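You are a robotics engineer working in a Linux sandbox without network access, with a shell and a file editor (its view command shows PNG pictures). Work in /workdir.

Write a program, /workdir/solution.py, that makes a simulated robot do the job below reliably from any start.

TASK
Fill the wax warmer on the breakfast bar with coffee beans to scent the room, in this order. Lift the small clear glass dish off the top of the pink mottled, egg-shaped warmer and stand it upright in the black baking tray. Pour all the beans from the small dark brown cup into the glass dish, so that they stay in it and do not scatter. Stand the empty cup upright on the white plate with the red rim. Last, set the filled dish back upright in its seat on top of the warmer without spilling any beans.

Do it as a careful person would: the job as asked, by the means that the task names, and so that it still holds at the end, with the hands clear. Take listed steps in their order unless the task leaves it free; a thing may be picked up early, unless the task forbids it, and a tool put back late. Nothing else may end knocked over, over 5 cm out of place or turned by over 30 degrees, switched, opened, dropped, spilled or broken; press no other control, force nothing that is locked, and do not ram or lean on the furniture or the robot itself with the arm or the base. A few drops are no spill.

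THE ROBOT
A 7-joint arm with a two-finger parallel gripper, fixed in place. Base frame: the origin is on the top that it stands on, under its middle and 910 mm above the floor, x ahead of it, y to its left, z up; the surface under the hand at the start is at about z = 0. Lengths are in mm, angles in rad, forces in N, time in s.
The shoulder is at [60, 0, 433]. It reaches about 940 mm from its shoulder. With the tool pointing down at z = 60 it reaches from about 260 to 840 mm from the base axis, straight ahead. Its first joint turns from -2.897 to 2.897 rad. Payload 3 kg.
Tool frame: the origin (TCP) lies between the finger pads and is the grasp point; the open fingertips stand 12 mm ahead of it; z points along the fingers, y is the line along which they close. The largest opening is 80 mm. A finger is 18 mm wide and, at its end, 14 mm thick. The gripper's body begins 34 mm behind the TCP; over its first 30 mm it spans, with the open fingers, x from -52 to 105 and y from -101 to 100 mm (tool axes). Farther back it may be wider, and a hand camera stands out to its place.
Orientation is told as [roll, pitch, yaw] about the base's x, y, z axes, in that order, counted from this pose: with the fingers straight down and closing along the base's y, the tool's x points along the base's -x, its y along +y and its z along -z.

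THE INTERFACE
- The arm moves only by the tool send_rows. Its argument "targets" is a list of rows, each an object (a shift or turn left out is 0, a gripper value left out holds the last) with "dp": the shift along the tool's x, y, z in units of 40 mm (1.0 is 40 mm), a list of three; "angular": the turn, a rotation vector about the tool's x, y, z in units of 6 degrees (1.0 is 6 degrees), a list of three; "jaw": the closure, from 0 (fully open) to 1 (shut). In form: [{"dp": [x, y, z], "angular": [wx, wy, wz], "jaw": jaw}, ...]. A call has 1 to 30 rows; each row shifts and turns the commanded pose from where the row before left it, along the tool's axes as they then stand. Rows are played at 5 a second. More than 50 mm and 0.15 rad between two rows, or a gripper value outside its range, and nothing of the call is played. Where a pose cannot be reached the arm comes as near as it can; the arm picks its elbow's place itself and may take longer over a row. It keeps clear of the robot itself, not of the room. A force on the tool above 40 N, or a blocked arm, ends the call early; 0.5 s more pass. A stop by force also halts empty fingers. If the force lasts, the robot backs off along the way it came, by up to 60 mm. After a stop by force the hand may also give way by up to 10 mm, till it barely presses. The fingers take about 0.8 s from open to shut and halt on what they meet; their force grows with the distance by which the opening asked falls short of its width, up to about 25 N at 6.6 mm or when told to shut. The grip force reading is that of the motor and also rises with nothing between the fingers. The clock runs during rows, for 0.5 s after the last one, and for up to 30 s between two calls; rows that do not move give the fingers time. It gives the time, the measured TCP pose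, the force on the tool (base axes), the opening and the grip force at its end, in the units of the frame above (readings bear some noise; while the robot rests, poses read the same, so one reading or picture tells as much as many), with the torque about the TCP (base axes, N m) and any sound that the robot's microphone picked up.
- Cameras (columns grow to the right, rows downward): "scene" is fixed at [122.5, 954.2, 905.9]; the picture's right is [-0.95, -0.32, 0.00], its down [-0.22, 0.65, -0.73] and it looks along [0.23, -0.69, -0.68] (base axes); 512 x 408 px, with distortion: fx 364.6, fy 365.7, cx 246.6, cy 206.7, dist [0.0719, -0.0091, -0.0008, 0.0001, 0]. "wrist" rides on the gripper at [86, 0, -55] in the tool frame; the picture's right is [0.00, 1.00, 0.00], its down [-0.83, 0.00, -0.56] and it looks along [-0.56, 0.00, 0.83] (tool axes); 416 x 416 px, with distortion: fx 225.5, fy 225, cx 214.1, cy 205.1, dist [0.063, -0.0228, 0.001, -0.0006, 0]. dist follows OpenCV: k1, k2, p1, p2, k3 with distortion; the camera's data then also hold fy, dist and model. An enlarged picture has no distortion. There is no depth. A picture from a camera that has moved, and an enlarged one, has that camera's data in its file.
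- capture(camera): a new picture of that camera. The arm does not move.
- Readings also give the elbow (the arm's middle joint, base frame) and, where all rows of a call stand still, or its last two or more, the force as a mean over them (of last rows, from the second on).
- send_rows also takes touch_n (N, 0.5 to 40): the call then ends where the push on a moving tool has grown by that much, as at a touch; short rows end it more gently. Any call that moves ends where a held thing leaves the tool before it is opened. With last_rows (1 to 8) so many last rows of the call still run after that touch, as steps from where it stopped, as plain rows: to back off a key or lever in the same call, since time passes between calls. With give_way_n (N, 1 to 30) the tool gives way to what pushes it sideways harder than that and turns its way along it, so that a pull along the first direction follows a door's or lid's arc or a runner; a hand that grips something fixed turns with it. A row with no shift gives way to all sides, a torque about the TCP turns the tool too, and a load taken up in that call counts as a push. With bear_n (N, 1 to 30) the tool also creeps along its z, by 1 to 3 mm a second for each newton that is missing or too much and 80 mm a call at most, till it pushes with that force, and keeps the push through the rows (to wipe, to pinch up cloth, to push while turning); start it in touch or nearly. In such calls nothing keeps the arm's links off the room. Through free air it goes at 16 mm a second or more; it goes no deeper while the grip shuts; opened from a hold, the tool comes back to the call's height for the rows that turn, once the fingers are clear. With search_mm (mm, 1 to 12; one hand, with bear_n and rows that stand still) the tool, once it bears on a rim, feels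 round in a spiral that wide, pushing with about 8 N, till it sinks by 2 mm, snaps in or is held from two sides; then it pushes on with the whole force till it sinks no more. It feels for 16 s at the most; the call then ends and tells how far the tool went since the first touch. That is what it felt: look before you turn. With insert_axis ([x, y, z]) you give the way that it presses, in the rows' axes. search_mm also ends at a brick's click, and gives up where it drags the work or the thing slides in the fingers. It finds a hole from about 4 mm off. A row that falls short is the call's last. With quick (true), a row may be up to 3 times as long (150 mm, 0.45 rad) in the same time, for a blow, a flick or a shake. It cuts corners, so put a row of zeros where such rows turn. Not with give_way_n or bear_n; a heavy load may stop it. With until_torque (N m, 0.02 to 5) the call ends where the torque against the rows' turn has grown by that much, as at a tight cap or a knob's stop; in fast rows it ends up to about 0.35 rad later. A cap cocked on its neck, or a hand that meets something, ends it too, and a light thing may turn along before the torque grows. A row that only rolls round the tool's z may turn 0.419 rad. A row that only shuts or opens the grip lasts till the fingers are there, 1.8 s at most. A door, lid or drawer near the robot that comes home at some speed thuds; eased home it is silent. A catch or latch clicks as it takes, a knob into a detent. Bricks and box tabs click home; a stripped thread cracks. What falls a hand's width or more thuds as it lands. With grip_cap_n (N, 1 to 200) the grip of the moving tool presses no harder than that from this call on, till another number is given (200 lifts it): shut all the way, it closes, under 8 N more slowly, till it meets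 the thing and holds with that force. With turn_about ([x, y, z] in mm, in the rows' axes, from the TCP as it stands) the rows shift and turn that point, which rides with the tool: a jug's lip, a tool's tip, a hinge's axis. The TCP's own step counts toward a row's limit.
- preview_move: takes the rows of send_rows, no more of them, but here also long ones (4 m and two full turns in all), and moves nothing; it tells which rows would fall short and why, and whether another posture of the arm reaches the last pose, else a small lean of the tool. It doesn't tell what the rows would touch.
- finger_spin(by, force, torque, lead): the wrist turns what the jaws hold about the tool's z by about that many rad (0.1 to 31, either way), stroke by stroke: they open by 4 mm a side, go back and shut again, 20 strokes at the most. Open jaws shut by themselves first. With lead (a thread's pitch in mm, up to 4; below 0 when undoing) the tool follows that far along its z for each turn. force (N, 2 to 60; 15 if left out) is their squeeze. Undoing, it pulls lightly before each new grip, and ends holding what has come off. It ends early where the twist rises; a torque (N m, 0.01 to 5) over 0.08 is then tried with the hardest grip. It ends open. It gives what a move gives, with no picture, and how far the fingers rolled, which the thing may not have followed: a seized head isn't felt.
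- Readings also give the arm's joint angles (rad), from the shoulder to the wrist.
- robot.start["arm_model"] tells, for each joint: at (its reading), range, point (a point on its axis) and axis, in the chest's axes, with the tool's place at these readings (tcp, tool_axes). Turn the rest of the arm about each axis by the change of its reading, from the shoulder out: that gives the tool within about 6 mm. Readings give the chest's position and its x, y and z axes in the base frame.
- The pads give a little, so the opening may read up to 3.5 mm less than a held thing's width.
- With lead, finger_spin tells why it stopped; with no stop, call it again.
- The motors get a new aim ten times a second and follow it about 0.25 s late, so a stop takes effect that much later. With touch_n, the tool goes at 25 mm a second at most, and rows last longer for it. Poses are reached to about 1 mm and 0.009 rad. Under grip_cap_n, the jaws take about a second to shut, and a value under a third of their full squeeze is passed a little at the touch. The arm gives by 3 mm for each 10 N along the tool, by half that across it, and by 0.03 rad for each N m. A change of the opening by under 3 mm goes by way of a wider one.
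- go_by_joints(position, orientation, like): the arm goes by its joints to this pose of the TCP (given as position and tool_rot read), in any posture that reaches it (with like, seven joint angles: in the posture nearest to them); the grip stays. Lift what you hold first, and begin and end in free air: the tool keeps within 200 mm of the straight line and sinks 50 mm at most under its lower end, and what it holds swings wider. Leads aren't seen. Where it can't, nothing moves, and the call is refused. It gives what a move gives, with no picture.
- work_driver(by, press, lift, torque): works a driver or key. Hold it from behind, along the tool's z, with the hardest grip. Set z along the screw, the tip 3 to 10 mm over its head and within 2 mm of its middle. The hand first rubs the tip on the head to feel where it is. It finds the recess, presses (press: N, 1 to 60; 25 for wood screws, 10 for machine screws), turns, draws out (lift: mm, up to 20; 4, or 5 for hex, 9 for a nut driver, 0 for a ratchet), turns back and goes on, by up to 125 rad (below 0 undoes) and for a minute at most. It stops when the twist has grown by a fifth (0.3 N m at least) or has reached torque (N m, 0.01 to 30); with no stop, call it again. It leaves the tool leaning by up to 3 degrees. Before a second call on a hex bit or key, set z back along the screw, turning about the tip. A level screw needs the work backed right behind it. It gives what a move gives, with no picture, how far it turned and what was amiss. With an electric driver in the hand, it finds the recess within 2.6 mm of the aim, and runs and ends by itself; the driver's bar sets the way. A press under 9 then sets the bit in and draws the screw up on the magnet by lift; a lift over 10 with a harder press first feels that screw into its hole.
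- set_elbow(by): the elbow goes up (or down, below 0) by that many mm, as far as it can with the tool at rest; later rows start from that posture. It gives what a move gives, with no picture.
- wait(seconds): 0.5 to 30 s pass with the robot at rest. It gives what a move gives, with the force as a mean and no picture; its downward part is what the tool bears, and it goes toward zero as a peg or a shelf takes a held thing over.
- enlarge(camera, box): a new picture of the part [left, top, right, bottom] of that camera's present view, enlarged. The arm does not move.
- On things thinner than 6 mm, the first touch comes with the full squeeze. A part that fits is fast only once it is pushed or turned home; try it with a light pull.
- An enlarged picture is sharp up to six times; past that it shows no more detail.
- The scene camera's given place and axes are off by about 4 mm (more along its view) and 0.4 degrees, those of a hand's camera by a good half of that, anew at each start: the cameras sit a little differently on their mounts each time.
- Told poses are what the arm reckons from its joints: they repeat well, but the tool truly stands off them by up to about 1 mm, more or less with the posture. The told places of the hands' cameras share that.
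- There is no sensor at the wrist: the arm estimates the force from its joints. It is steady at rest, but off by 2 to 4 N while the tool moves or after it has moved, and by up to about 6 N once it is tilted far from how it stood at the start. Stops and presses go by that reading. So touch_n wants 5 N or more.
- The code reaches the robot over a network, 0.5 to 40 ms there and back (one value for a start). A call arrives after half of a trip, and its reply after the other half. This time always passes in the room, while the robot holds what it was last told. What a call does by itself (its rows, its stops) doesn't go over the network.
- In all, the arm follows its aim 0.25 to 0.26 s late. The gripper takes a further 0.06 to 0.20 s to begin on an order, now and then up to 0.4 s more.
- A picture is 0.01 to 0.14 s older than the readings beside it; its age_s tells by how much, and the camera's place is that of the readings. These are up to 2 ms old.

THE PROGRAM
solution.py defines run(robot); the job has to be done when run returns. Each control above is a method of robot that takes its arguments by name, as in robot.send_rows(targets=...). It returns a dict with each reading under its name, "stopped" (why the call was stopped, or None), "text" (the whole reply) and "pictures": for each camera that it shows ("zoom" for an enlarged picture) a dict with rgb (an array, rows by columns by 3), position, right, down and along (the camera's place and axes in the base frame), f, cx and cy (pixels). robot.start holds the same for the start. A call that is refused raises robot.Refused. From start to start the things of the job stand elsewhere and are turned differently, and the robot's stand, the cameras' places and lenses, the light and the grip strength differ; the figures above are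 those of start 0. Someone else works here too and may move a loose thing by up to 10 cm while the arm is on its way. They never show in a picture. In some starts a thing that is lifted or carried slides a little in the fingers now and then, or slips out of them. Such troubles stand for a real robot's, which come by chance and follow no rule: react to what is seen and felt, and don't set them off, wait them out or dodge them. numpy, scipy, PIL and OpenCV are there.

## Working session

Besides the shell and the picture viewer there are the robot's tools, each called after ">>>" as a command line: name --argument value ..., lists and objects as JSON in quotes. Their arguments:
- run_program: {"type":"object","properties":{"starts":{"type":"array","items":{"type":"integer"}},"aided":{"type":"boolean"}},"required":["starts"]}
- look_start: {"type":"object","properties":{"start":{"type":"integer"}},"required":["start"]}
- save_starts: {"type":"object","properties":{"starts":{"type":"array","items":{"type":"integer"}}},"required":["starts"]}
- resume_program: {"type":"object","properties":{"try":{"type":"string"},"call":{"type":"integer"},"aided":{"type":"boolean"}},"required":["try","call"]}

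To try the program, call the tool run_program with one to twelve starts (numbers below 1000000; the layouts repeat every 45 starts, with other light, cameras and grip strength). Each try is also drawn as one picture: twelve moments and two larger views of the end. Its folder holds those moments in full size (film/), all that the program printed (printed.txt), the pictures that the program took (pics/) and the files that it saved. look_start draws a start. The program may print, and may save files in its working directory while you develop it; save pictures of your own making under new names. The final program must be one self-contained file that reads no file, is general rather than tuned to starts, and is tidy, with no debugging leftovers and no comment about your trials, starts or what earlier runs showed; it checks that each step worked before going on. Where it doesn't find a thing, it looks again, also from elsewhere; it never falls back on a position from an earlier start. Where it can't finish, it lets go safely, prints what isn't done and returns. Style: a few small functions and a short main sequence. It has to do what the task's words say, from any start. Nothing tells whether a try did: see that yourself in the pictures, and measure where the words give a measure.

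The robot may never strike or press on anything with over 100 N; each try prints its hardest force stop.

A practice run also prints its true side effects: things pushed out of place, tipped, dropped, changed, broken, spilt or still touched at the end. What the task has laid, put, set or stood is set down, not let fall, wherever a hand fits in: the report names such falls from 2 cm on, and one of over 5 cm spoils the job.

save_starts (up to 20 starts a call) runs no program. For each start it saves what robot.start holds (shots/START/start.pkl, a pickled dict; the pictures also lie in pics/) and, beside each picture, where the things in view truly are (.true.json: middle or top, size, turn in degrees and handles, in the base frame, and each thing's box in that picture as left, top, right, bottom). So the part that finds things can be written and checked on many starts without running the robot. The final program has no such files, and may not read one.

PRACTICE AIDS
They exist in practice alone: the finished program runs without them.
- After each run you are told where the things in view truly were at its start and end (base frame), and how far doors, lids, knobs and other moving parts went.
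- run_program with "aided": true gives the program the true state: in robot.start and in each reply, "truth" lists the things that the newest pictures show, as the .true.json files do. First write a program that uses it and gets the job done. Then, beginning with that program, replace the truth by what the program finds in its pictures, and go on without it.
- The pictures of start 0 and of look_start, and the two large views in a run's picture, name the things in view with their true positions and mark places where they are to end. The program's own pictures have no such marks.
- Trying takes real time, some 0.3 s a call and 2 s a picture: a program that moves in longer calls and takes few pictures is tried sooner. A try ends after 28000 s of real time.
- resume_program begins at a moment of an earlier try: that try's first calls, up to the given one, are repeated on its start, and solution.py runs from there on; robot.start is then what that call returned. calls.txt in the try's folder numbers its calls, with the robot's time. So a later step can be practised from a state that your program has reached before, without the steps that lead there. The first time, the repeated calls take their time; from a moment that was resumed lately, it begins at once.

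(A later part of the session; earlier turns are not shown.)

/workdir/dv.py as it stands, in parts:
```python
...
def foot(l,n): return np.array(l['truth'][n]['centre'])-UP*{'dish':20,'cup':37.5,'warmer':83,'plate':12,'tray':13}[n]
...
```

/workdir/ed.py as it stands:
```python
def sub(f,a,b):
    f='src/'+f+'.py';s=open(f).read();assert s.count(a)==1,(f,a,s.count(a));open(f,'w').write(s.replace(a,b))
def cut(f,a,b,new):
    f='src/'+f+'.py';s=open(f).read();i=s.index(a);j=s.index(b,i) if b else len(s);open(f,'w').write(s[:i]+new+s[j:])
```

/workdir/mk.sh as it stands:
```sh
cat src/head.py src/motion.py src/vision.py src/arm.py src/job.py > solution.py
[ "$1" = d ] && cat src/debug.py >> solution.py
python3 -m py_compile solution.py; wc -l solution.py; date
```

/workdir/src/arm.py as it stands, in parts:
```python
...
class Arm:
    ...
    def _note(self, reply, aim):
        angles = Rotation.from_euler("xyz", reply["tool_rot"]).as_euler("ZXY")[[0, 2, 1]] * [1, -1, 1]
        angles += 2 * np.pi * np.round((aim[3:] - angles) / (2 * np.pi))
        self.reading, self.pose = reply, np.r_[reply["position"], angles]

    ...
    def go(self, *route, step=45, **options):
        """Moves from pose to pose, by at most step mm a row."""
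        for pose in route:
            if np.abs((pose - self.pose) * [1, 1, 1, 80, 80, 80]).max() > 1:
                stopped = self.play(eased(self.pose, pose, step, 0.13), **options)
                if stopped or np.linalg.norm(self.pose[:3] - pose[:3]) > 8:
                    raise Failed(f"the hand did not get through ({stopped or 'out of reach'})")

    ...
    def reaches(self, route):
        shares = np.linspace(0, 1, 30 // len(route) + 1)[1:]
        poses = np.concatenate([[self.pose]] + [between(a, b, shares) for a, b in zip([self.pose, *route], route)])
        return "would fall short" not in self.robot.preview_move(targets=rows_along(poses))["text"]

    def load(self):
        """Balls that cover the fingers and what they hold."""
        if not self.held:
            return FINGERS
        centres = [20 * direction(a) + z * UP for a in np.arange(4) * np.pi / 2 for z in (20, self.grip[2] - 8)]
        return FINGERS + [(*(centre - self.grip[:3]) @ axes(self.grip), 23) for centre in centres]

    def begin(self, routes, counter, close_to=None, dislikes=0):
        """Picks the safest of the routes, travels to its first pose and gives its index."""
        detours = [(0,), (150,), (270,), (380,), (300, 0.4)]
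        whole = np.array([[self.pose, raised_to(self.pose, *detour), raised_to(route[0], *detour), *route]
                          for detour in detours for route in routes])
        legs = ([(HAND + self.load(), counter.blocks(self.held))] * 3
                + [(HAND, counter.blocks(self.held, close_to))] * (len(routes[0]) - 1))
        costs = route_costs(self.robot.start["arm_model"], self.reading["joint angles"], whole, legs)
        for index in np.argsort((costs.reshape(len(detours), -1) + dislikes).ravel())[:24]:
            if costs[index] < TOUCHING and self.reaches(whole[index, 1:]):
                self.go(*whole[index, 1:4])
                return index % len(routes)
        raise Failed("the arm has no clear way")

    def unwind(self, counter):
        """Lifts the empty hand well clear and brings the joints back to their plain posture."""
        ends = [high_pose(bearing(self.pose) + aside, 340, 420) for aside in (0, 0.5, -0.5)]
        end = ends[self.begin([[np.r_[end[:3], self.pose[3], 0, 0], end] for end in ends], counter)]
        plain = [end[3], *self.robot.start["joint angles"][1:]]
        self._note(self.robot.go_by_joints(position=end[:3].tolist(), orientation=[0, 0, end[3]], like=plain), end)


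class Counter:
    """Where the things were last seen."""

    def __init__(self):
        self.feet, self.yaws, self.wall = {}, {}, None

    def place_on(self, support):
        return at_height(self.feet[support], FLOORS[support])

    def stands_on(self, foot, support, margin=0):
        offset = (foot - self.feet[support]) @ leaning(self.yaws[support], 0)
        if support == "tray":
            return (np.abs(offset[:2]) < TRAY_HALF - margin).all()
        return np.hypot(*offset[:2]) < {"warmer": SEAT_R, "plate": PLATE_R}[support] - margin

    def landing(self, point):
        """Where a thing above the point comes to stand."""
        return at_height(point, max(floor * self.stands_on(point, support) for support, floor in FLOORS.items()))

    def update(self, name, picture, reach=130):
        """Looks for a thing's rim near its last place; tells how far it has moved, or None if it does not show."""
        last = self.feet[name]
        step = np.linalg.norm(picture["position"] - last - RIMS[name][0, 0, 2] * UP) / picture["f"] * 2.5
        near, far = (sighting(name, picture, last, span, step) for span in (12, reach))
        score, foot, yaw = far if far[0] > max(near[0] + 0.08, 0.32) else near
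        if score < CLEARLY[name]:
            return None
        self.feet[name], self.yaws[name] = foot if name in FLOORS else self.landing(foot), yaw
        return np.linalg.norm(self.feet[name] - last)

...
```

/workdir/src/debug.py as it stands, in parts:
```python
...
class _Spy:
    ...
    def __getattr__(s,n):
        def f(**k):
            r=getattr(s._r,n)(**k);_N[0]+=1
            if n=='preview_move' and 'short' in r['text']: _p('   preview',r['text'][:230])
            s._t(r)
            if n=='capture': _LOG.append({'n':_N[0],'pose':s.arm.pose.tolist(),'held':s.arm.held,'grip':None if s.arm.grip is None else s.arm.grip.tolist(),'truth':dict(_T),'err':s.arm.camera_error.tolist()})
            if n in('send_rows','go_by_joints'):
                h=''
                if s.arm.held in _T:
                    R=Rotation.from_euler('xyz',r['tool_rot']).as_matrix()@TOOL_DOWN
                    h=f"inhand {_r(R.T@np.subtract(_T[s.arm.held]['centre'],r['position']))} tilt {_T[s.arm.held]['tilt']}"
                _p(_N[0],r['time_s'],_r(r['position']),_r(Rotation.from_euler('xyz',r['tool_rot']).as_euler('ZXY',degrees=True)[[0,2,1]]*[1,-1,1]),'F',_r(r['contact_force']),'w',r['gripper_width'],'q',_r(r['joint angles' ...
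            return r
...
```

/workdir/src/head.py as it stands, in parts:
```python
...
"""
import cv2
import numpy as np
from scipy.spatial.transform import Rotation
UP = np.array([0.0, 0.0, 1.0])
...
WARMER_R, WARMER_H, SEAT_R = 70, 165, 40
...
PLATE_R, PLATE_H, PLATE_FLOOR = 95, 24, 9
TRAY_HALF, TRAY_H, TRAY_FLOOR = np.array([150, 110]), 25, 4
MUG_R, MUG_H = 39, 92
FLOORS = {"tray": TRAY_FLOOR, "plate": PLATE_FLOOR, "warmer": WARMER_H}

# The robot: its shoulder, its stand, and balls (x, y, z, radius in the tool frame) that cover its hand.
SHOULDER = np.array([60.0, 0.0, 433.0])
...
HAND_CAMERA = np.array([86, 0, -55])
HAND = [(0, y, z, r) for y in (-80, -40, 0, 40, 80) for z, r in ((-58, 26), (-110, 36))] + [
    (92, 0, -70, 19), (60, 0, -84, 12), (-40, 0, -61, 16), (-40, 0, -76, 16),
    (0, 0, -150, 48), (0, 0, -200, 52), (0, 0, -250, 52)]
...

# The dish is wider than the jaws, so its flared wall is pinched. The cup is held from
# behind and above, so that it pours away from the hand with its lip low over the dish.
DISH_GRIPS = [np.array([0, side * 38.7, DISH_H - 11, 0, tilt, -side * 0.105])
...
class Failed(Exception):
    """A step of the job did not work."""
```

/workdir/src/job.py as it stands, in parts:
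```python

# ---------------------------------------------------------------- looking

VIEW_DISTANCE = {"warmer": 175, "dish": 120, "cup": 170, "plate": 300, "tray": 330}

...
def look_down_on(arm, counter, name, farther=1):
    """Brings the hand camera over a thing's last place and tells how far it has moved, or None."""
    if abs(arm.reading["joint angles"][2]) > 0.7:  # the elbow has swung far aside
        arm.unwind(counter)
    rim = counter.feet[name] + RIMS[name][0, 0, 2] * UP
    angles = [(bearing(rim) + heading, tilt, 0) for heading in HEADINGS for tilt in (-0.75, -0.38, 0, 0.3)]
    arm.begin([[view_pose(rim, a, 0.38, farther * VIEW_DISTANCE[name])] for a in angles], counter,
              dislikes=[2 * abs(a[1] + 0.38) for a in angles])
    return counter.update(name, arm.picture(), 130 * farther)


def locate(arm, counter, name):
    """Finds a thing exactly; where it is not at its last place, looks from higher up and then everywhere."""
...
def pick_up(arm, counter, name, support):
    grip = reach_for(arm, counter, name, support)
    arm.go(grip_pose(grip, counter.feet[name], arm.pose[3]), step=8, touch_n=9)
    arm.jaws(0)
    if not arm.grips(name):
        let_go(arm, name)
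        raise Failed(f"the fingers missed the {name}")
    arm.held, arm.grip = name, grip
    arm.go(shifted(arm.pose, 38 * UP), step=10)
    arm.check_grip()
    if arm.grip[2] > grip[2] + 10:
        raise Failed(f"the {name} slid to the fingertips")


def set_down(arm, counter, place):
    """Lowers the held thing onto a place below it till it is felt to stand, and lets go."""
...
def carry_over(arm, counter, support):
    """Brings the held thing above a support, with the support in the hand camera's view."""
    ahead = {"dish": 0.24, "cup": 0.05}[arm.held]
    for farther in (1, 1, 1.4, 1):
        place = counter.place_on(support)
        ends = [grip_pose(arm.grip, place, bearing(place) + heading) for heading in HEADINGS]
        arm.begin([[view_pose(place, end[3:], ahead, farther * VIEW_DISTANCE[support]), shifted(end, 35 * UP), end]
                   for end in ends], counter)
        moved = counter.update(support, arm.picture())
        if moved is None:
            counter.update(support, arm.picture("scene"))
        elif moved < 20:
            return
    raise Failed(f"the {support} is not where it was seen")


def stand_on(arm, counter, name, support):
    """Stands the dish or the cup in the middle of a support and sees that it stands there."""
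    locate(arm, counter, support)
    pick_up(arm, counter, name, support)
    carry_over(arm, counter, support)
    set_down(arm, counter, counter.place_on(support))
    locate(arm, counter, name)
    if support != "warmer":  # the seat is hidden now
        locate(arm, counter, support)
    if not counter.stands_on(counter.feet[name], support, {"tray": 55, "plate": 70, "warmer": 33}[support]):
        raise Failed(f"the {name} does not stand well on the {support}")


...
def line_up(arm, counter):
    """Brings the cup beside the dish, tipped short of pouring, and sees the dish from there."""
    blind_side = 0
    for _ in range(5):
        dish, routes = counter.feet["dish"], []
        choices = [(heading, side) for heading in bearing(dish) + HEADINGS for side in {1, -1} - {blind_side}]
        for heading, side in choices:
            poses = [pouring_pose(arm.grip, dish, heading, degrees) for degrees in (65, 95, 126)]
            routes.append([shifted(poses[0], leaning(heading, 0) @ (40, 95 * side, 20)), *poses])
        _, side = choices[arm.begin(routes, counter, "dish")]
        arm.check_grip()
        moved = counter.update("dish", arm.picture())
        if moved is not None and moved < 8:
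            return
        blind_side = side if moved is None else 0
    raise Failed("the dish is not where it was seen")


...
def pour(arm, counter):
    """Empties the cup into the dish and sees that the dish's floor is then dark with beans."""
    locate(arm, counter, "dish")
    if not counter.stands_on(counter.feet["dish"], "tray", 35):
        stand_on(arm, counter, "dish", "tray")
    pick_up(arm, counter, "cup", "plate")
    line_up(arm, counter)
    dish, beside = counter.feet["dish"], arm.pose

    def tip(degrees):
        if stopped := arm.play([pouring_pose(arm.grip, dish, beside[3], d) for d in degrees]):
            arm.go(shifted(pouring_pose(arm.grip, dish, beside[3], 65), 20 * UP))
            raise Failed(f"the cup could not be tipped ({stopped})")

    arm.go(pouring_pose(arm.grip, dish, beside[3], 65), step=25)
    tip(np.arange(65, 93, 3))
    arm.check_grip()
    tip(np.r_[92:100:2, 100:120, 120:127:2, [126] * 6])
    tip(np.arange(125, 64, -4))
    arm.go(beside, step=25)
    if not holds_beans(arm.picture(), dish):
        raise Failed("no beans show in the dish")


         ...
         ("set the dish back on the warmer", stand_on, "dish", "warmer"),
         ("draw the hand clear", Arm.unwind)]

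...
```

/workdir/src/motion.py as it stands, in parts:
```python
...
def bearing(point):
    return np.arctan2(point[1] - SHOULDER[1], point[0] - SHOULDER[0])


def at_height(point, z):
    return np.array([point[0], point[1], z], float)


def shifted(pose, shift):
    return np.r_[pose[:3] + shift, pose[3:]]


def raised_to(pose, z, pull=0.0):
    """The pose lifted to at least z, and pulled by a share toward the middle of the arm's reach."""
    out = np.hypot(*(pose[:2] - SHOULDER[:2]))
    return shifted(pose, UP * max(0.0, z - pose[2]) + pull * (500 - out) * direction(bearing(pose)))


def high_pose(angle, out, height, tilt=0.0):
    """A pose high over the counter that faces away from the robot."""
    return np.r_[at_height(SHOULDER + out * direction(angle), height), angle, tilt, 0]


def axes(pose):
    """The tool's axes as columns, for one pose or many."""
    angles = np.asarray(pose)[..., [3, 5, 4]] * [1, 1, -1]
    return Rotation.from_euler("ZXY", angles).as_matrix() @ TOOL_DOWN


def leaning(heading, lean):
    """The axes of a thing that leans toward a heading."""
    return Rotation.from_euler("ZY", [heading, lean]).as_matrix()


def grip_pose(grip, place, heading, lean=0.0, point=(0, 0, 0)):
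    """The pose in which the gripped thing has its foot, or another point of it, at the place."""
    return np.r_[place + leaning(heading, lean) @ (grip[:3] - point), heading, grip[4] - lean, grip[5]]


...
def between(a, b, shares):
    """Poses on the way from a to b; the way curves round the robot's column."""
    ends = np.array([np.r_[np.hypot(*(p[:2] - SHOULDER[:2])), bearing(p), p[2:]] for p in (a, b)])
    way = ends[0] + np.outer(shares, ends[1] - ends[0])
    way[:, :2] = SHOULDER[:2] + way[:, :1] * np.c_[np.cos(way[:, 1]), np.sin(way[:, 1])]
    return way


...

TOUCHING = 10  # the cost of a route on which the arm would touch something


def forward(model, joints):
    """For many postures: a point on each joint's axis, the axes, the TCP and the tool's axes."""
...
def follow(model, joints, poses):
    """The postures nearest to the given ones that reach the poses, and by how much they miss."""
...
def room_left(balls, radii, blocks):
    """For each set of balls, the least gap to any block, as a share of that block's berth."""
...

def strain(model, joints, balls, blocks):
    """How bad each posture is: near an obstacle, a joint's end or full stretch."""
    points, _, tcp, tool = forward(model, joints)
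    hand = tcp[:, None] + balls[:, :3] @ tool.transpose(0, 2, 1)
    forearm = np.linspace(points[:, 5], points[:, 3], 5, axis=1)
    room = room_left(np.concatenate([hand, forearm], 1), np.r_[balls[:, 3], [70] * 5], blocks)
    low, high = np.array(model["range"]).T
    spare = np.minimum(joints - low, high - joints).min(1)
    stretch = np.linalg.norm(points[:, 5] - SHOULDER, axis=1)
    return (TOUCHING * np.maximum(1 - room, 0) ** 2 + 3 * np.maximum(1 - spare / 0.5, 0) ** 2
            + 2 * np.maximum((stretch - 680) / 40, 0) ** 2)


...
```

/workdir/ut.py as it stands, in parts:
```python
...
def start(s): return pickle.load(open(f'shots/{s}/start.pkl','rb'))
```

```bash
cd /workdir; cut -c1-200 runs/011_start33/dbg.txt | sed -n '/!! MOVED dish.*24.0\]/,$p' | head -50; grep -h '!! MOVED' runs/011_*/dbg.txt | python3 -c "
import sys,re,numpy as np
for l in sys.stdin:
    a,b=re.findall(r'\[.*?\]',l)[:2]
    if np.linalg.norm(np.subtract(eval(a),eval(b)))>8: print(l.strip())"
```

```text
   !! MOVED dish [244.0, 252.0, 24.0] [187.0, 227.0, 24.0] tilt 0 call 55 hand was [278, 302, 271] now [280.3, 300.7, 81.0]
55 90.6 [280, 301, 81] [54, -22, 0] F [-2, -2, 2] w 25.6 q [1.2, 0.5, -0.3, 2.5, 0.3, 0.6, -0.2]    
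   @update dish pic 56 moved 60.1 scores [0.04, 0.38] err [2.9, 2.0]
   cost 0.01 n 180
58 93.6 [219, 280, 82] [60, -22, 0] F [0, 1, 1] w 25.6 q [1.3, 0.5, -0.2, 2.6, 0.3, 0.5, -0.2]    
   @update dish pic 59 moved 3.5 scores [0.75, 0.75] err [0.0, 0.1]
   cost 0.08 n 433
61 97.6 [254, 343, 300] [60, -22, 0] F [-1, -1, 0] w 25.6 q [1.4, -0.0, -0.3, 2.4, -0.0, 1.1, 0.0]    
62 102.1 [595, 33, 301] [31, -22, 0] F [-1, 0, 1] w 25.6 q [0.8, 0.4, -0.7, 2.0, 0.1, 1.2, -0.5]    
63 103.8 [618, 33, 162] [30, -22, 0] F [-1, 0, 1] w 25.6 q [0.7, 0.7, -0.6, 1.9, 0.3, 1.0, -0.6]    
   @update cup pic 64 moved 5.5 scores [0.61, 0.61] err [0.8, -0.5]
65 105.4 [618, 33, 162] [30, -22, 0] F [0, -1, 1] w 79.6 q [0.7, 0.7, -0.6, 1.9, 0.3, 1.0, -0.6]    
   cost 0.1 n 74
67 112.1 [601, -43, 120] [117, 43, 0] F [1, 2, -1] w 79.6 q [-0.3, 0.8, 0.1, 1.8, 0.5, 1.2, -2.7]    
68 113.4 [601, -45, 119] [120, 45, 0] F [0, 2, -2] w 79.6 q [-0.3, 0.8, 0.1, 1.7, 0.5, 1.2, -2.7]    
   @ahead cup pic 69 True 0.47 [2.4, 0.5] err [-0.1, 0.4]
70 117.8 [572, 3, 64] [121, 45, 0] F [1, 1, -1] w 79.6 q [-0.3, 0.9, 0.1, 1.8, 0.6, 1.1, -2.7]    
71 119.2 [572, 3, 64] [121, 45, 0] F [1, 1, -1] w 71.0 q [-0.3, 0.9, 0.1, 1.8, 0.6, 1.1, -2.7]    
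72 121.1 [572, 3, 103] [121, 45, 0] F [0, 2, -3] w 71.0 q [-0.3, 0.8, 0.1, 1.9, 0.5, 1.1, -2.7] inhand [18, 1, 19] tilt 0   
   @grip cup pic 73 0.55 [-1.8, 0.0, 62.7] 44.6 err [-0.0, 1.4, 1.4] lean -0.4 0
   cost 1.48 n 52
   preview would fall short: row 19, 20, 21, 22, 23, 24, 25, 26, 27, 28, 29, 30 (row 19: the arm would meet the robot's body; short by 12.0 mm and 0.0 rad; another posture of the arm reaches the last 
   preview would fall short: row 19, 20, 21, 22, 23, 24, 25, 26, 27, 28, 29, 30 (row 19: the arm would meet the robot's body; short by 24.0 mm and 0.0 rad; another posture of the arm reaches the last 
   preview would fall short: row 19, 20, 21, 22, 23 (row 19: the arm would meet the robot's body; short by 20.0 mm and 0.0 rad; another posture of the arm reaches the last pose)
78 124.4 [572, 2, 380] [121, 45, 0] F [0, 2, -3] w 71.0 q [-0.3, 0.3, 0.1, 1.9, 0.5, 1.6, -2.5] inhand [18, 0, 20] tilt 0   
79 131.0 [151, 309, 381] [34, -18, 0] F [0, 1, -1] w 71.0 q [0.2, -0.7, 0.9, 2.6, 0.6, 1.5, 0.1] inhand [18, 0, 20] tilt 63   
80 132.3 [135, 307, 380] [31, -20, 0] F [1, 0, -1] w 71.0 q [0.3, -0.8, 0.9, 2.6, 0.7, 1.5, 0.1] inhand [19, 0, 20] tilt 65   
81 135.0 [133, 306, 116] [30, -21, 0] F [-1, 1, 0] w 71.0 q [-0.8, -0.5, 2.3, 2.7, 1.1, 0.8, -0.2] inhand [19, 0, 20] tilt 65   
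   @grip cup pic 82 0.56 [-0.3, 0.0, 62.3] 42.9 err [1.9, 1.4, 0.5] lean 63.4 65
   @update dish pic 83 moved 2.3 scores [0.35, 0.35] err [2.4, 0.4]
84 137.9 [150, 254, 109] [27, -21, 3] F [-2, 6, 2] w 70.2 q [-0.9, -0.5, 2.3, 2.8, 1.3, 0.7, -0.3] inhand [9, 5, 21] tilt 63  stopped in row 7: the force on the tool passed its limit at 70 N (the read
85 139.2 [150, 254, 138] [28, -21, 2] F [-2, 2, -2] w 68.8 q [-0.7, -0.4, 2.1, 2.8, 1.1, 0.7, -0.2] inhand [4, 3, 24] tilt 48   
   cost 0.44 n 61
87 141.4 [180, 342, 300] [28, -21, 2] F [-1, 0, -1] w 68.8 q [-0.0, -0.5, 1.2, 2.6, 0.7, 1.2, 0.1] inhand [4, 3, 25] tilt 48   
88 147.9 [552, 56, 298] [-65, 37, 0] F [0, -2, 2] w 68.8 q [-1.3, -1.0, 1.7, 2.5, 0.6, 0.6, 1.1] inhand [4, 2, 24] tilt 12   
89 149.8 [566, 5, 300] [-75, 43, 0] F [-1, -2, 2] w 68.8 q [-1.5, -1.1, 1.7, 2.4, 0.6, 0.7, 1.2] inhand [4, 2, 24] tilt 17   
90 151.7 [570, 4, 107] [-75, 43, 0] F [0, -3, 2] w 68.8 q [-1.7, -1.3, 2.2, 2.3, 0.8, 0.4, 1.3] inhand [4, 2, 24] tilt 17   
91 152.4 [571, 5, 97] [-75, 43, 0] F [0, -2, 1] w 68.8 q [-1.8, -1.3, 2.2, 2.2, 0.8, 0.4, 1.3] inhand [4, 3, 24] tilt 17   
   @grip cup pic 92 0.27 [-0.3, 0.0, 62.3] 42.9 err [-6.3, 11.7, -4.4] lean 0.1 17
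93 153.6 [572, 4, 86] [-75, 43, 0] F [-1, -2, 2] w 68.8 q [-1.8, -1.3, 2.2, 2.2, 0.8, 0.4, 1.3] inhand [4, 3, 24] tilt 17   
94 156.9 [571, 4, 64] [-75, 43, 0] F [0, -2, 3] w 67.6 q [-1.8, -1.3, 2.2, 2.2, 0.8, 0.4, 1.3] inhand [4, 2, 23] tilt 16  stopped in row 14: the force on the tool changed by as much as was asked; the 
   !! MOVED cup [576.0, -7.0, 44.0] [585.0, -21.0, 38.0] tilt 0 call 95 hand was [571, 4, 64] now [570.4, 4.8, 63.8]
95 157.8 [570, 5, 64] [-75, 43, 0] F [0, -2, 2] w 80.0 q [-1.8, -1.4, 2.2, 2.2, 0.8, 0.4, 1.3]    
96 160.1 [556, 58, 120] [-75, 43, 0] F [0, -4, 2] w 80.0 q [-1.6, -1.3, 2.1, 2.3, 0.7, 0.5, 1.4]    
   cost 0.42 n 15
98 162.1 [556, 57, 300] [-75, 43, 0] F [0, -2, 2] w 80.0 q [-1.4, -1.1, 1.7, 2.4, 0.5, 0.8, 1.3]    
99 164.8 [435, -152, 420] [-75, 0, 0] F [0, 0, -1] w 80.0 q [-1.3, -0.6, 0.8, 2.5, 0.5, 1.1, 0.5]    
100 165.9 [375, -127, 420] [-75, 0, 0] F [0, 1, 0] w 80.0 q [-1.2, -0.9, 0.7, 2.7, 0.6, 1.2, 0.4]    
101 169.0 [375, -128, 420] [-22, 0, 0] F [-2, 0, 0] w 80.0 q [0.3, -0.8, -0.7, 2.7, -0.5, 1.2, 0.4]  JOINTS  
   cost 0.08 n 150
!! MOVED dish [170.0, 379.0, 24.0] [106.0, 400.0, 24.0] tilt 0 call 69 hand was [206, 450, 300] now [202.0, 432.4, 81.1]
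!! MOVED cup [-2.0, -544.0, 38.0] [-54.0, -524.0, 38.0] tilt 0 call 176 hand was [-54, -568, 270] now [-55.8, -567.3, 118.9]
!! MOVED cup [-57.0, -522.0, 38.0] [-67.0, -519.0, 38.0] tilt 0 call 178 hand was [-56, -567, 119] now None
!! MOVED dish [244.0, 252.0, 24.0] [187.0, 227.0, 24.0] tilt 0 call 55 hand was [278, 302, 271] now [280.3, 300.7, 81.0]
!! MOVED cup [576.0, -7.0, 44.0] [585.0, -21.0, 38.0] tilt 0 call 95 hand was [571, 4, 64] now [570.4, 4.8, 63.8]
!! MOVED cup [589.0, -29.0, 43.0] [594.0, -39.0, 38.0] tilt 0 call 145 hand was [585, -20, 66] now [585.3, -19.3, 65.6]
!! MOVED cup [599.0, -42.0, 44.0] [607.0, -51.0, 38.0] tilt 0 call 196 hand was [595, -37, 67] now [594.6, -36.7, 66.6]
```

View /workdir/runs/011_start33/film.png

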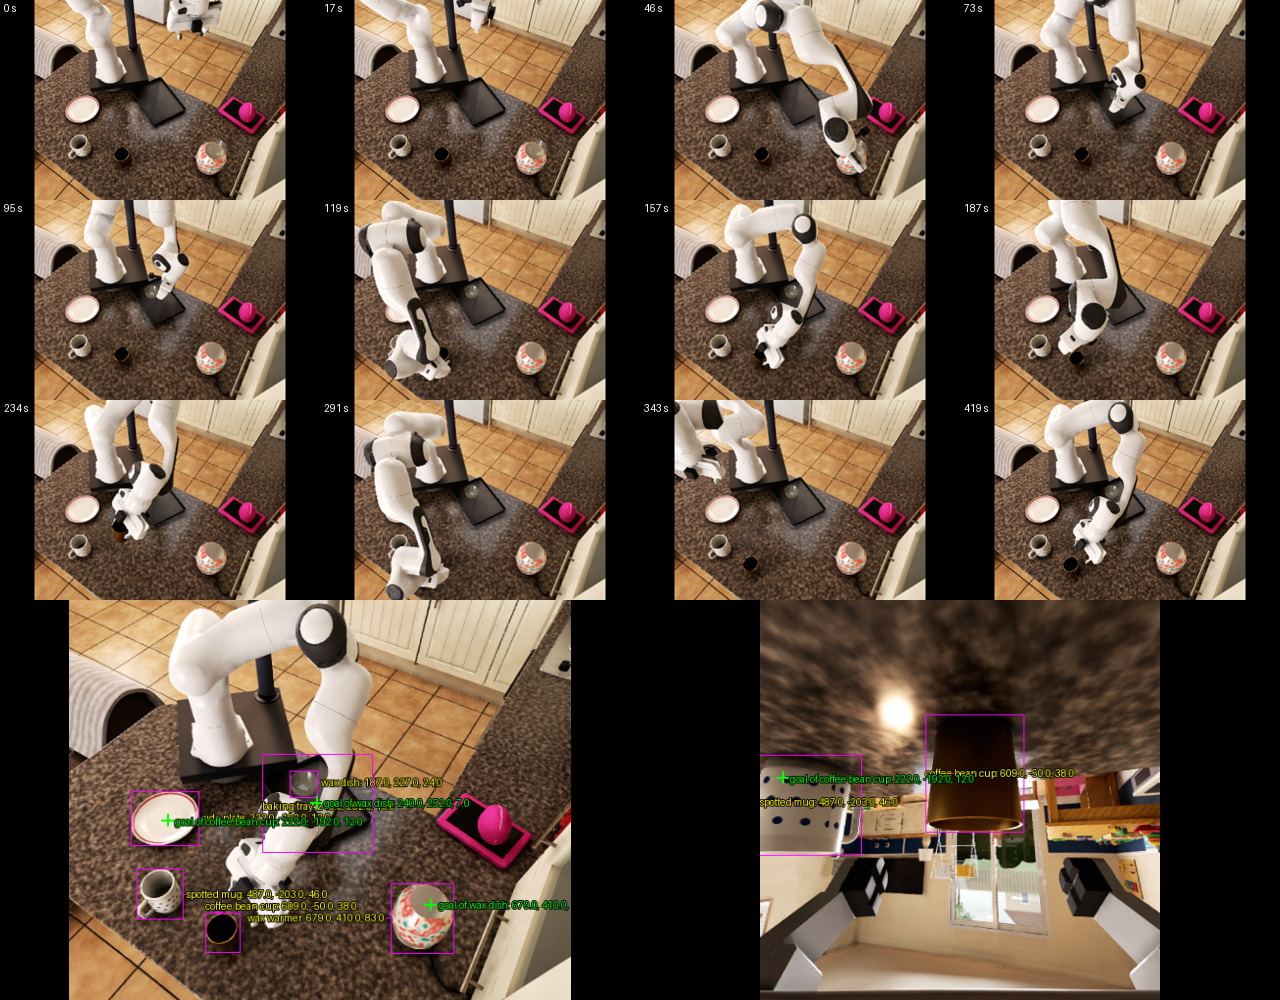

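```bash
cd /workdir && for s in 9 17 26 30 35 21 40; do echo == $s; grep -E -A1 ' 4(19|20|21)\] \[' runs/011_start$s/dbg.txt | cut -c1-125 | grep -v '^--' | head -14; done; grep -n -i -B1 -A1 'go_by' runs/011_start26/calls.txt | cut -c1-250 | head -20
```

```text
== 9
14 18.6 [50, 340, 421] [63, 0, 0] F [-1, 1, 1] w 80.0 q [0.8, -0.8, 0.7, 2.7, 0.5, 1.2, 0.1]    
15 19.3 [50, 339, 420] [63, 0, 0] F [-2, -1, 1] w 80.0 q [0.9, -0.8, 0.7, 2.7, 0.5, 1.2, 0.1]    
16 20.6 [50, 339, 450] [63, 0, 0] F [-2, 0, 0] w 80.0 q [0.8, -0.9, 0.6, 2.6, 0.5, 1.3, 0.1]    
111 179.5 [207, -304, 420] [-52, 0, 0] F [-2, 0, 0] w 67.6 q [-0.6, -0.7, -0.5, 2.7, -0.3, 1.1, 0.1] inhand [19, 1, 19] tilt 
112 180.2 [210, -305, 420] [-52, 0, 0] F [-2, 0, 0] w 67.6 q [-0.6, -0.7, -0.5, 2.7, -0.3, 1.1, 0.1] inhand [19, 1, 18] tilt 
113 183.5 [209, -305, 420] [-64, 0, 0] F [-1, -1, 0] w 67.6 q [-2.2, -1.1, 0.9, 2.6, 0.8, 1.4, -0.7] inhand [19, 0, 19] tilt 
   cost 1.9 n 82
115 185.1 [238, -363, 420] [-64, 0, 0] F [-1, 1, -1] w 67.6 q [-2.4, -1.0, 1.0, 2.5, 0.8, 1.4, -0.7] inhand [19, 1, 19] tilt 
116 191.6 [-30, -378, 304] [70, 16, 0] F [-1, 0, -2] w 67.6 q [-2.4, -0.1, 0.6, 2.5, 0.1, 1.0, -3.1] inhand [19, -1, 18] tilt
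128 209.2 [199, -310, 420] [-30, 0, 0] F [-2, 0, 0] w 67.6 q [-2.3, -1.2, 0.9, 2.6, 0.8, 1.5, -1.4] inhand [18, 0, 19] tilt 4
129 210.8 [199, -310, 420] [-65, 0, 0] F [0, 0, -1] w 67.6 q [-2.2, -1.1, 0.9, 2.6, 0.8, 1.4, -0.7] inhand [19, 0, 19] tilt 4
   cost 1.55 n 90
143 236.4 [155, -327, 420] [-64, 0, 0] F [0, 0, 0] w 67.4 q [-2.0, -0.8, 0.7, 2.7, 0.5, 1.2, -0.6] inhand [19, 0, 19] tilt 44
144 237.9 [156, -326, 420] [-74, 0, 0] F [-1, -1, -1] w 67.4 q [-2.5, -1.3, 1.0, 2.6, 0.9, 1.6, -0.8] inhand [19, 1, 19] tilt
== 17
25 45.1 [-49, 321, 420] [133, 0, 0] F [-1, 1, 2] w 80.1 q [1.9, -0.7, -0.0, 2.7, 0.0, 1.1, -0.4]    
26 46.6 [-50, 322, 420] [109, 0, 0] F [0, -1, 0] w 80.1 q [2.2, -0.7, -0.3, 2.7, -0.2, 1.1, 0.2]  JOINTS  
   cost 0.06 n 320
28 48.3 [-70, 382, 419] [109, 0, 0] F [-1, 1, -1] w 80.1 q [2.2, -0.4, -0.3, 2.5, -0.2, 1.0, 0.1]    
29 54.8 [227, 588, 302] [-11, -22, 0] F [1, -1, 1] w 80.1 q [1.8, 0.5, -0.6, 1.9, 0.7, 1.1, 1.0]    
63 108.8 [288, 252, 421] [90, 0, 0] F [0, 0, 2] w 26.2 q [1.8, -1.0, -0.8, 2.7, -0.7, 1.3, -0.1]    
64 109.5 [289, 252, 419] [90, 0, 0] F [0, 1, 0] w 26.2 q [1.8, -1.0, -0.8, 2.7, -0.7, 1.3, -0.1]    
65 111.5 [289, 252, 420] [48, 0, 0] F [-1, 0, -1] w 26.2 q [1.0, -0.7, -0.2, 2.7, -0.1, 1.1, 0.1]  JOINTS  
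   cost 0.05 n 356
67 113.3 [332, 299, 420] [48, 0, 0] F [0, 0, -1] w 26.2 q [1.0, -0.4, -0.2, 2.5, -0.1, 1.0, 0.1]    
68 115.7 [206, 450, 300] [59, -22, 0] F [-1, 0, 0] w 26.2 q [1.2, 0.2, 0.0, 2.2, 0.1, 1.2, 0.2]    
118 209.6 [277, -262, 420] [-22, 0, 0] F [0, 0, -1] w 68.0 q [0.3, -1.2, -0.9, 2.6, -0.8, 1.5, 0.2] inhand [21, 1, 17] tilt 4
119 211.7 [277, -262, 420] [-50, 0, 0] F [0, 1, -2] w 68.0 q [-0.6, -0.7, -0.3, 2.7, -0.2, 1.1, 0.2] inhand [21, 0, 17] tilt 
   cost 0.08 n 332
== 26
14 19.6 [50, 340, 420] [63, 0, 0] F [0, -2, 0] w 80.1 q [0.9, -0.8, 0.7, 2.7, 0.5, 1.2, 0.1]    
15 21.0 [50, 340, 450] [63, 0, 0] F [0, -2, 2] w 80.1 q [0.9, -0.8, 0.6, 2.6, 0.5, 1.3, 0.1]    
129 199.8 [14, 347, 421] [97, -9, 0] F [0, -1, 1] w 69.0 q [1.0, -0.6, 0.7, 2.6, 0.4, 1.3, -0.3] inhand [18, 0, 18] tilt 52  
   cost 0.05 n 10
132 203.5 [359, 184, 420] [32, -9, 0] F [-1, -2, 1] w 69.0 q [0.3, -0.5, 0.2, 2.6, 0.1, 1.2, -0.1] inhand [17, -1, 19] tilt 5
133 204.2 [358, 183, 420] [31, -8, 0] F [0, -1, 1] w 69.0 q [0.3, -0.5, 0.2, 2.6, 0.1, 1.2, -0.1] inhand [18, -1, 19] tilt 52
   cost 0.05 n 10
136 207.7 [359, -183, 419] [-31, -9, 0] F [0, -1, 0] w 69.0 q [-0.3, -0.5, -0.2, 2.6, -0.1, 1.2, 0.1] inhand [18, 0, 18] tilt
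   cost 0.04 n 10
139 211.3 [15, -347, 420] [-97, -8, 0] F [1, -1, 0] w 69.0 q [-1.0, -0.7, -0.7, 2.6, -0.4, 1.3, 0.3] inhand [19, 0, 18] tilt 
142 213.9 [15, -347, 449] [-97, -8, 0] F [-1, -1, 0] w 69.0 q [-1.0, -0.7, -0.6, 2.5, -0.3, 1.4, 0.3] inhand [19, 0, 19] tilt
154 235.2 [179, -386, 420] [-36, 0, 0] F [0, -1, 1] w 80.1 q [-0.5, -0.6, -0.8, 2.5, -0.4, 1.1, -0.3]    
155 236.3 [160, -325, 420] [-36, 0, 0] F [0, -2, 2] w 80.1 q [-0.6, -0.8, -0.6, 2.7, -0.5, 1.2, -0.2]    
156 239.7 [160, -325, 420] [-73, 0, 0] F [0, 0, 1] w 80.1 q [-2.0, -0.8, 0.7, 2.7, 0.5, 1.2, -0.5]  JOINTS  
== 30
15 19.2 [50, 340, 420] [63, 0, 0] F [4, 2, 0] w 79.9 q [0.8, -0.8, 0.7, 2.7, 0.5, 1.2, 0.0]    
16 20.5 [50, 339, 450] [63, 0, 0] F [2, 1, -2] w 79.9 q [0.8, -0.9, 0.6, 2.6, 0.5, 1.3, 0.0]    
== 35
90 156.0 [372, -137, 420] [31, 0, 0] F [-1, 0, -2] w 68.7 q [0.6, -1.1, -0.9, 2.6, -0.8, 1.4, -0.3] inhand [18, 0, 21] tilt 4
91 158.8 [371, -137, 420] [-24, 0, 0] F [-1, 0, 0] w 68.7 q [-0.7, -0.7, 0.3, 2.7, 0.2, 1.1, -0.2] inhand [18, 0, 20] tilt 44
   cost 0.04 n 369
93 160.5 [430, -163, 420] [-24, 0, 0] F [-1, 0, -2] w 68.7 q [-0.7, -0.4, 0.3, 2.5, 0.1, 1.0, -0.1] inhand [17, 0, 20] tilt 4
94 162.4 [497, -12, 332] [-15, -22, 0] F [-1, 0, -1] w 68.7 q [-0.6, 0.0, 0.5, 2.3, 0.1, 1.2, 0.2] inhand [18, -1, 20] tilt 6
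122 189.2 [15, 348, 420] [97, -8, 0] F [0, -1, -1] w 68.7 q [1.0, -0.6, 0.6, 2.6, 0.3, 1.3, -0.3] inhand [18, -1, 21] tilt 53
123 189.9 [15, 347, 420] [98, -9, 0] F [1, 0, -1] w 68.7 q [1.0, -0.6, 0.6, 2.6, 0.3, 1.3, -0.3] inhand [18, 0, 20] tilt 53  
   cost 0.05 n 10
126 193.5 [358, 182, 421] [32, -8, 0] F [-1, 0, -1] w 68.7 q [0.3, -0.5, 0.2, 2.6, 0.1, 1.2, -0.1] inhand [18, -1, 20] tilt 5
   cost 0.05 n 10
129 196.8 [358, -183, 421] [-32, -9, 0] F [0, 0, -1] w 68.7 q [-0.3, -0.5, -0.3, 2.6, -0.1, 1.2, 0.1] inhand [18, -1, 20] til
130 197.6 [358, -183, 420] [-32, -9, 0] F [0, 0, 0] w 68.7 q [-0.3, -0.5, -0.3, 2.6, -0.1, 1.2, 0.1] inhand [18, -1, 20] tilt
   cost 0.05 n 10
134 201.8 [15, -346, 420] [-98, -8, 0] F [0, 0, -1] w 68.7 q [-1.0, -0.7, -0.7, 2.6, -0.4, 1.3, 0.4] inhand [18, -1, 20] tilt
== 21
15 19.4 [50, 340, 419] [63, 0, 0] F [1, 0, 0] w 80.1 q [0.9, -0.8, 0.7, 2.7, 0.5, 1.2, 0.1]    
16 20.7 [50, 340, 419] [92, 0, 0] F [0, 0, 0] w 80.1 q [0.9, -0.8, 0.6, 2.7, 0.5, 1.2, -0.4]  JOINTS  
   cost 0.12 n 64
18 22.5 [48, 404, 420] [92, 0, 0] F [-2, -1, 1] w 80.1 q [0.8, -0.6, 0.7, 2.5, 0.4, 1.1, -0.3]    
19 29.1 [610, 182, 345] [117, -13, 0] F [1, -1, 1] w 80.1 q [0.2, 0.2, 0.2, 2.1, -0.3, 0.9, -1.5]    
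55 87.3 [399, 37, 420] [83, 0, 0] F [0, 0, 0] w 26.2 q [1.0, -0.9, -0.8, 2.7, -0.6, 1.3, -0.8]    
56 88.0 [398, 36, 419] [83, 0, 0] F [0, -1, 0] w 26.2 q [1.0, -0.9, -0.8, 2.7, -0.6, 1.3, -0.8]    
57 91.1 [398, 36, 420] [6, 0, 0] F [1, -1, 1] w 26.2 q [-0.5, -0.8, 0.5, 2.7, 0.4, 1.2, -0.3]  JOINTS  
   cost 0.07 n 389
59 92.8 [462, 43, 420] [6, 0, 0] F [0, -1, 0] w 26.2 q [-0.6, -0.5, 0.6, 2.5, 0.3, 1.1, -0.3]    
60 96.3 [625, -172, 300] [53, -22, 0] F [0, -1, 0] w 26.2 q [-0.7, 0.4, 0.5, 1.9, -0.6, 1.2, -0.8]    
102 162.1 [450, 108, 420] [16, 0, 0] F [-2, -1, -1] w 67.5 q [-0.4, -0.5, 0.6, 2.5, 0.3, 1.1, -0.3] inhand [18, 0, 20] tilt 4
103 163.2 [388, 90, 419] [15, 0, 0] F [1, -1, -1] w 67.5 q [-0.3, -0.8, 0.5, 2.7, 0.4, 1.2, -0.3] inhand [18, 0, 19] tilt 45 
104 164.0 [388, 89, 420] [15, 0, 0] F [0, -1, 0] w 67.5 q [-0.4, -0.8, 0.6, 2.7, 0.4, 1.2, -0.4] inhand [17, 0, 19] tilt 45 J
== 40
162 247.8 [446, 120, 419] [17, 0, 0] F [0, 0, 0] w 80.1 q [-0.7, -0.7, 0.9, 2.5, 0.6, 1.2, -0.5]    
163 248.9 [385, 102, 420] [18, 0, 0] F [1, 0, 1] w 80.1 q [-0.5, -0.9, 0.7, 2.7, 0.6, 1.2, -0.5]    
164 252.1 [385, 101, 420] [17, 0, 0] F [0, 0, 2] w 80.1 q [1.0, -0.8, -0.6, 2.7, -0.5, 1.2, 0.4]  JOINTS  
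   cost 0.06 n 172
166 253.8 [446, 121, 420] [17, 0, 0] F [-1, 0, 0] w 80.1 q [1.1, -0.6, -0.7, 2.5, -0.4, 1.1, 0.3]    
167 258.1 [390, 223, 300] [62, -43, 0] F [0, 0, -1] w 80.1 q [1.5, 0.2, -0.8, 2.2, -0.1, 1.5, -0.4]    
172 264.3 [399, 32, 420] [62, 0, 0] F [0, 1, 0] w 80.1 q [1.1, -1.0, -0.9, 2.7, -0.7, 1.4, -0.4]    
173 266.0 [399, 32, 420] [5, 0, 0] F [0, 0, 2] w 80.1 q [0.8, -0.8, -0.6, 2.7, -0.5, 1.2, 0.4]  JOINTS  
   cost 0.13 n 57
175 267.7 [462, 38, 420] [5, 0, 0] F [0, 0, 1] w 80.1 q [0.9, -0.6, -0.7, 2.5, -0.4, 1.1, 0.3]    
176 274.2 [588, 295, 338] [142, -15, 0] F [-1, -1, 0] w 80.1 q [1.3, 0.3, -0.7, 2.1, -0.1, 0.8, -1.9]    
208 327.8 [180, 317, 420] [-171, 0, 0] F [1, 2, -1] w 25.5 q [1.4, -0.7, -0.1, 2.7, -0.1, 1.1, -2.0]    
209 328.5 [179, 318, 419] [-171, 0, 0] F [2, 1, 0] w 25.5 q [1.4, -0.7, -0.1, 2.7, -0.1, 1.1, -2.0]    
210 332.5 [179, 319, 420] [69, 0, 0] F [0, 0, 2] w 25.5 q [2.0, -0.9, -0.7, 2.7, -0.5, 1.2, 0.5]  JOINTS  
155-155 236.3 s send_rows
156:156 239.7 s go_by_joints
157-157 240.5 s preview_move
--
164-164 255.1 s send_rows
165:165 256.1 s go_by_joints
166-166 256.9 s preview_move
--
207-207 329.0 s send_rows
208:208 334.7 s go_by_joints
209-209 335.2 s preview_move
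--
216-216 347.4 s send_rows
217:217 348.1 s go_by_joints
218-218 348.7 s preview_move
--
357-357 636.2 s send_rows
358:358 639.1 s go_by_joints
```

```bash
cd /workdir && python3 - <<'E'
from ed import *
cut('motion','def strain(',None,'''def strain(model, joints, watch):
    """How bad each posture is: near an obstacle, a joint's end or full stretch, or with the elbow far aside."""
    points, _, tcp, tool = forward(model, joints)
    forearm, room = np.linspace(points[:, 5], points[:, 3], 5, axis=1), 1
    for balls, blocks in watch:
        centres = np.concatenate([tcp[:, None] + balls[:, :3] @ tool.transpose(0, 2, 1), forearm], 1)
        room = np.minimum(room, room_left(centres, np.r_[balls[:, 3], [70] * 5], blocks))
    low, high = np.array(model["range"]).T
    spare = np.minimum(joints - low, high - joints).min(1)
    stretch = np.linalg.norm(points[:, 5] - SHOULDER, axis=1)
    excess = [1 - room, 1 - spare / 0.5, (stretch - 680) / 40, np.abs(joints[:, 2]) - 1]
    return np.array([TOUCHING, 3, 2, 1]) @ np.maximum(excess, 0) ** 2


def route_costs(model, joints, routes, watches):
    """Rates equally long routes; each leg has a watch, a list of balls on the hand with the blocks to miss."""
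    joints, worst, travel = np.tile(joints, (len(routes), 1)), 0, 0
    for leg, watch in enumerate(watches):
        change = np.abs(routes[:, leg + 1] - routes[:, leg]).max(0)
        count = int(np.ceil(max(change[:3].max() / 40, change[3:].max() / 0.25, 1)))
        ways = np.array([between(r[leg], r[leg + 1], np.arange(1, count + 1) / count) for r in routes])
        for poses in ways.transpose(1, 0, 2):
            before, (joints, miss) = joints, follow(model, joints, poses)
            now = strain(model, joints, watch) + 2 * miss
            worst = np.maximum(worst, now) if leg else now
            travel = travel + np.linalg.norm(joints - before, axis=1) * (0.03 + 0.1 * np.minimum(now, 2))
    return worst + travel
''')
cut('head','HAND = [','\n# The dish is wider','''HAND = np.array([(0, y, z, r) for y in (-80, -40, 0, 40, 80) for z, r in ((-58, 26), (-110, 36))]
                + [(92, 0, -70, 19), (60, 0, -84, 12), (-40, 0, -61, 16), (-40, 0, -76, 16),
                   (0, 0, -150, 48), (0, 0, -200, 52), (0, 0, -250, 52)])
FINGERS = np.array([(0, y, -5, 18) for y in (-45, -15, 15, 45)])
''')
sub('head','import cv2\n','from contextlib import suppress\n\nimport cv2\n')
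sub('arm','return FINGERS + [(*(centre - self.grip[:3]) @ axes(self.grip), 23) for centre in centres]','return np.r_[FINGERS, [(*(centre - self.grip[:3]) @ axes(self.grip), 23) for centre in centres]]')
cut('arm','    def begin(','\n\nclass Counter','''    def elbow_swing(self):
        return abs(self.reading["joint angles"][2])

    def begin(self, routes, counter, close_to=None, dislikes=0):
        """Picks the safest of the routes, travels to its first pose and gives its index."""
        if 0.5 < self.elbow_swing() < TWISTED:
            with suppress(self.robot.Refused):
                self._note(self.robot.set_elbow(by=300), self.pose)
        detours = [(0,), (150,), (270,), (380,), (300, 0.4)]
        whole = np.array([[self.pose, raised_to(self.pose, *detour), raised_to(route[0], *detour), *route]
                          for detour in detours for route in routes])
        on_the_way = [(np.r_[HAND, self.load()], counter.blocks(self.held))]
        at_work = [(HAND, counter.blocks(self.held, close_to)),
                   (self.load(), counter.blocks(self.held, close_to, "counter", "tray", "plate"))]
        watches = [on_the_way] * 3 + [at_work] * (len(routes[0]) - 1)
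        costs = route_costs(self.robot.start["arm_model"], self.reading["joint angles"], whole, watches)
        for index in np.argsort((costs.reshape(len(detours), -1) + dislikes).ravel())[:40]:
            if costs[index] < TOUCHING and self.reaches(whole[index, 1:]):
                self.go(*whole[index, 1:4])
                return index % len(routes)
        raise Failed("the arm has no clear way")

    def withdraw(self, counter):
        """Draws the hand up and in, which also untwists the arm."""
        angles = bearing(self.pose) + np.array([0, 0.5, -0.5])
        self.begin([[high_pose(angle, out, 450)] for angle in angles for out in (340, 400)], counter)
''')
sub('motion','TOUCHING = 10  # the cost of a route on which the arm would touch something\n','TOUCHING = 10  # the cost of a route on which the arm would touch something\nTWISTED = 1.4  # with the third joint past this angle, raising the elbow would twist the arm further\n')
cut('arm','    def stands_on(','    def update(','''    def landing(self, point):
        """Where a thing above the point comes to stand."""
        offset = {name: (point - self.feet[name]) @ leaning(self.yaws[name], 0)[:, :2] for name in FLOORS}
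        over = {"tray": (np.abs(offset["tray"]) < TRAY_HALF).all(), "plate": np.hypot(*offset["plate"]) < PLATE_R,
                "warmer": np.hypot(*offset["warmer"]) < SEAT_R}
        return at_height(point, max(FLOORS[name] * over[name] for name in FLOORS))

''')
sub('job','''    if abs(arm.reading["joint angles"][2]) > 0.7:  # the elbow has swung far aside
        arm.unwind(counter)''','''    if arm.elbow_swing() >= TWISTED:
        arm.withdraw(counter)''')
sub('job','Arm.unwind','Arm.withdraw')
sub('job','''    arm.go(shifted(arm.pose, 38 * UP), step=10)
''','''    if counter.feet[name][2] == TRAY_FLOOR:  # the tray's edge may lie under the robot's stand
        counter.feet[name] = (counter.feet[name] + 2 * counter.place_on("tray")) / 3
    arm.go(grip_pose(grip, counter.feet[name] + 38 * UP, arm.pose[3]), step=10)
''')
cut('job','''    locate(arm, counter, support)
    pick_up(arm, counter, name, support)''','\n\n# -------','''    if arm.held != name:
        locate(arm, counter, support)
        pick_up(arm, counter, name, support)
    carry_over(arm, counter, support)
    set_down(arm, counter, counter.place_on(support))
    if support != "warmer":  # the seat is hidden now
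        locate(arm, counter, support)
    locate(arm, counter, name)
    if np.linalg.norm(counter.feet[name] - counter.place_on(support)) > LEEWAY[support]:
        raise Failed(f"the {name} does not stand in the middle of the {support}")
''')
sub('head','''FLOORS = {"tray": TRAY_FLOOR, "plate": PLATE_FLOOR, "warmer": WARMER_H}
''','''
# The supports: how high things stand on them, and how far off the middle they may stand.
FLOORS = {"tray": TRAY_FLOOR, "plate": PLATE_FLOOR, "warmer": WARMER_H}
LEEWAY = {"tray": 30, "plate": 25, "warmer": 7}
''')
sub('job','''                   for end in ends], counter)
        moved''','''                   for end in ends], counter, support)
        moved''')
sub('job','''    locate(arm, counter, "dish")
    if not counter.stands_on(counter.feet["dish"], "tray", 35):
        stand_on(arm, counter, "dish", "tray")
''','')
sub('job','(40, 95 * side, 20)','(40, 72 * side, 4)')
sub('job','''for end in ends], counter)
        set_down''','''for end in ends], counter, "warmer" if foot[2] == WARMER_H else None)
        set_down''')
sub('debug',"'go_by_joints'","'set_elbow'")
sub('debug',"'JOINTS'","'ELBOW'")
E
sh mk.sh d; sed -n '/^def reach_for/,/^def pick_up/p' src/job.py
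```

```text
818 solution.py
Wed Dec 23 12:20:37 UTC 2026
def reach_for(arm, counter, name, support):
    """Brings the open fingers near a thing, for a grip that also suits the support, and gives that grip."""
    grips = DISH_GRIPS if name == "dish" else [CUP_GRIP]
    choices = [(grip, heading) for grip in grips for heading in HEADINGS]
    for _ in range(3):
        locate(arm, counter, name)
        foot, goal, routes = counter.feet[name], counter.place_on(support), []
        for grip, heading in choices:
            pose = grip_pose(grip, foot, bearing(foot) + heading)
            end = grip_pose(grip, goal, bearing(goal) + heading)
            onward = [raised_to(pose, 240), raised_to(end, 240), end] if name == "dish" else []
            routes.append([backed_off(name, pose), pose, *onward])
        arm.jaws(OPENING[name])
        index = arm.begin(routes, counter, name, [abs(grip[4]) for grip, _ in choices])
        if seen_ahead(arm, counter, name):
            return choices[index][0]
    raise Failed(f"the {name} is not where it was seen")


def pick_up(arm, counter, name, support):
```

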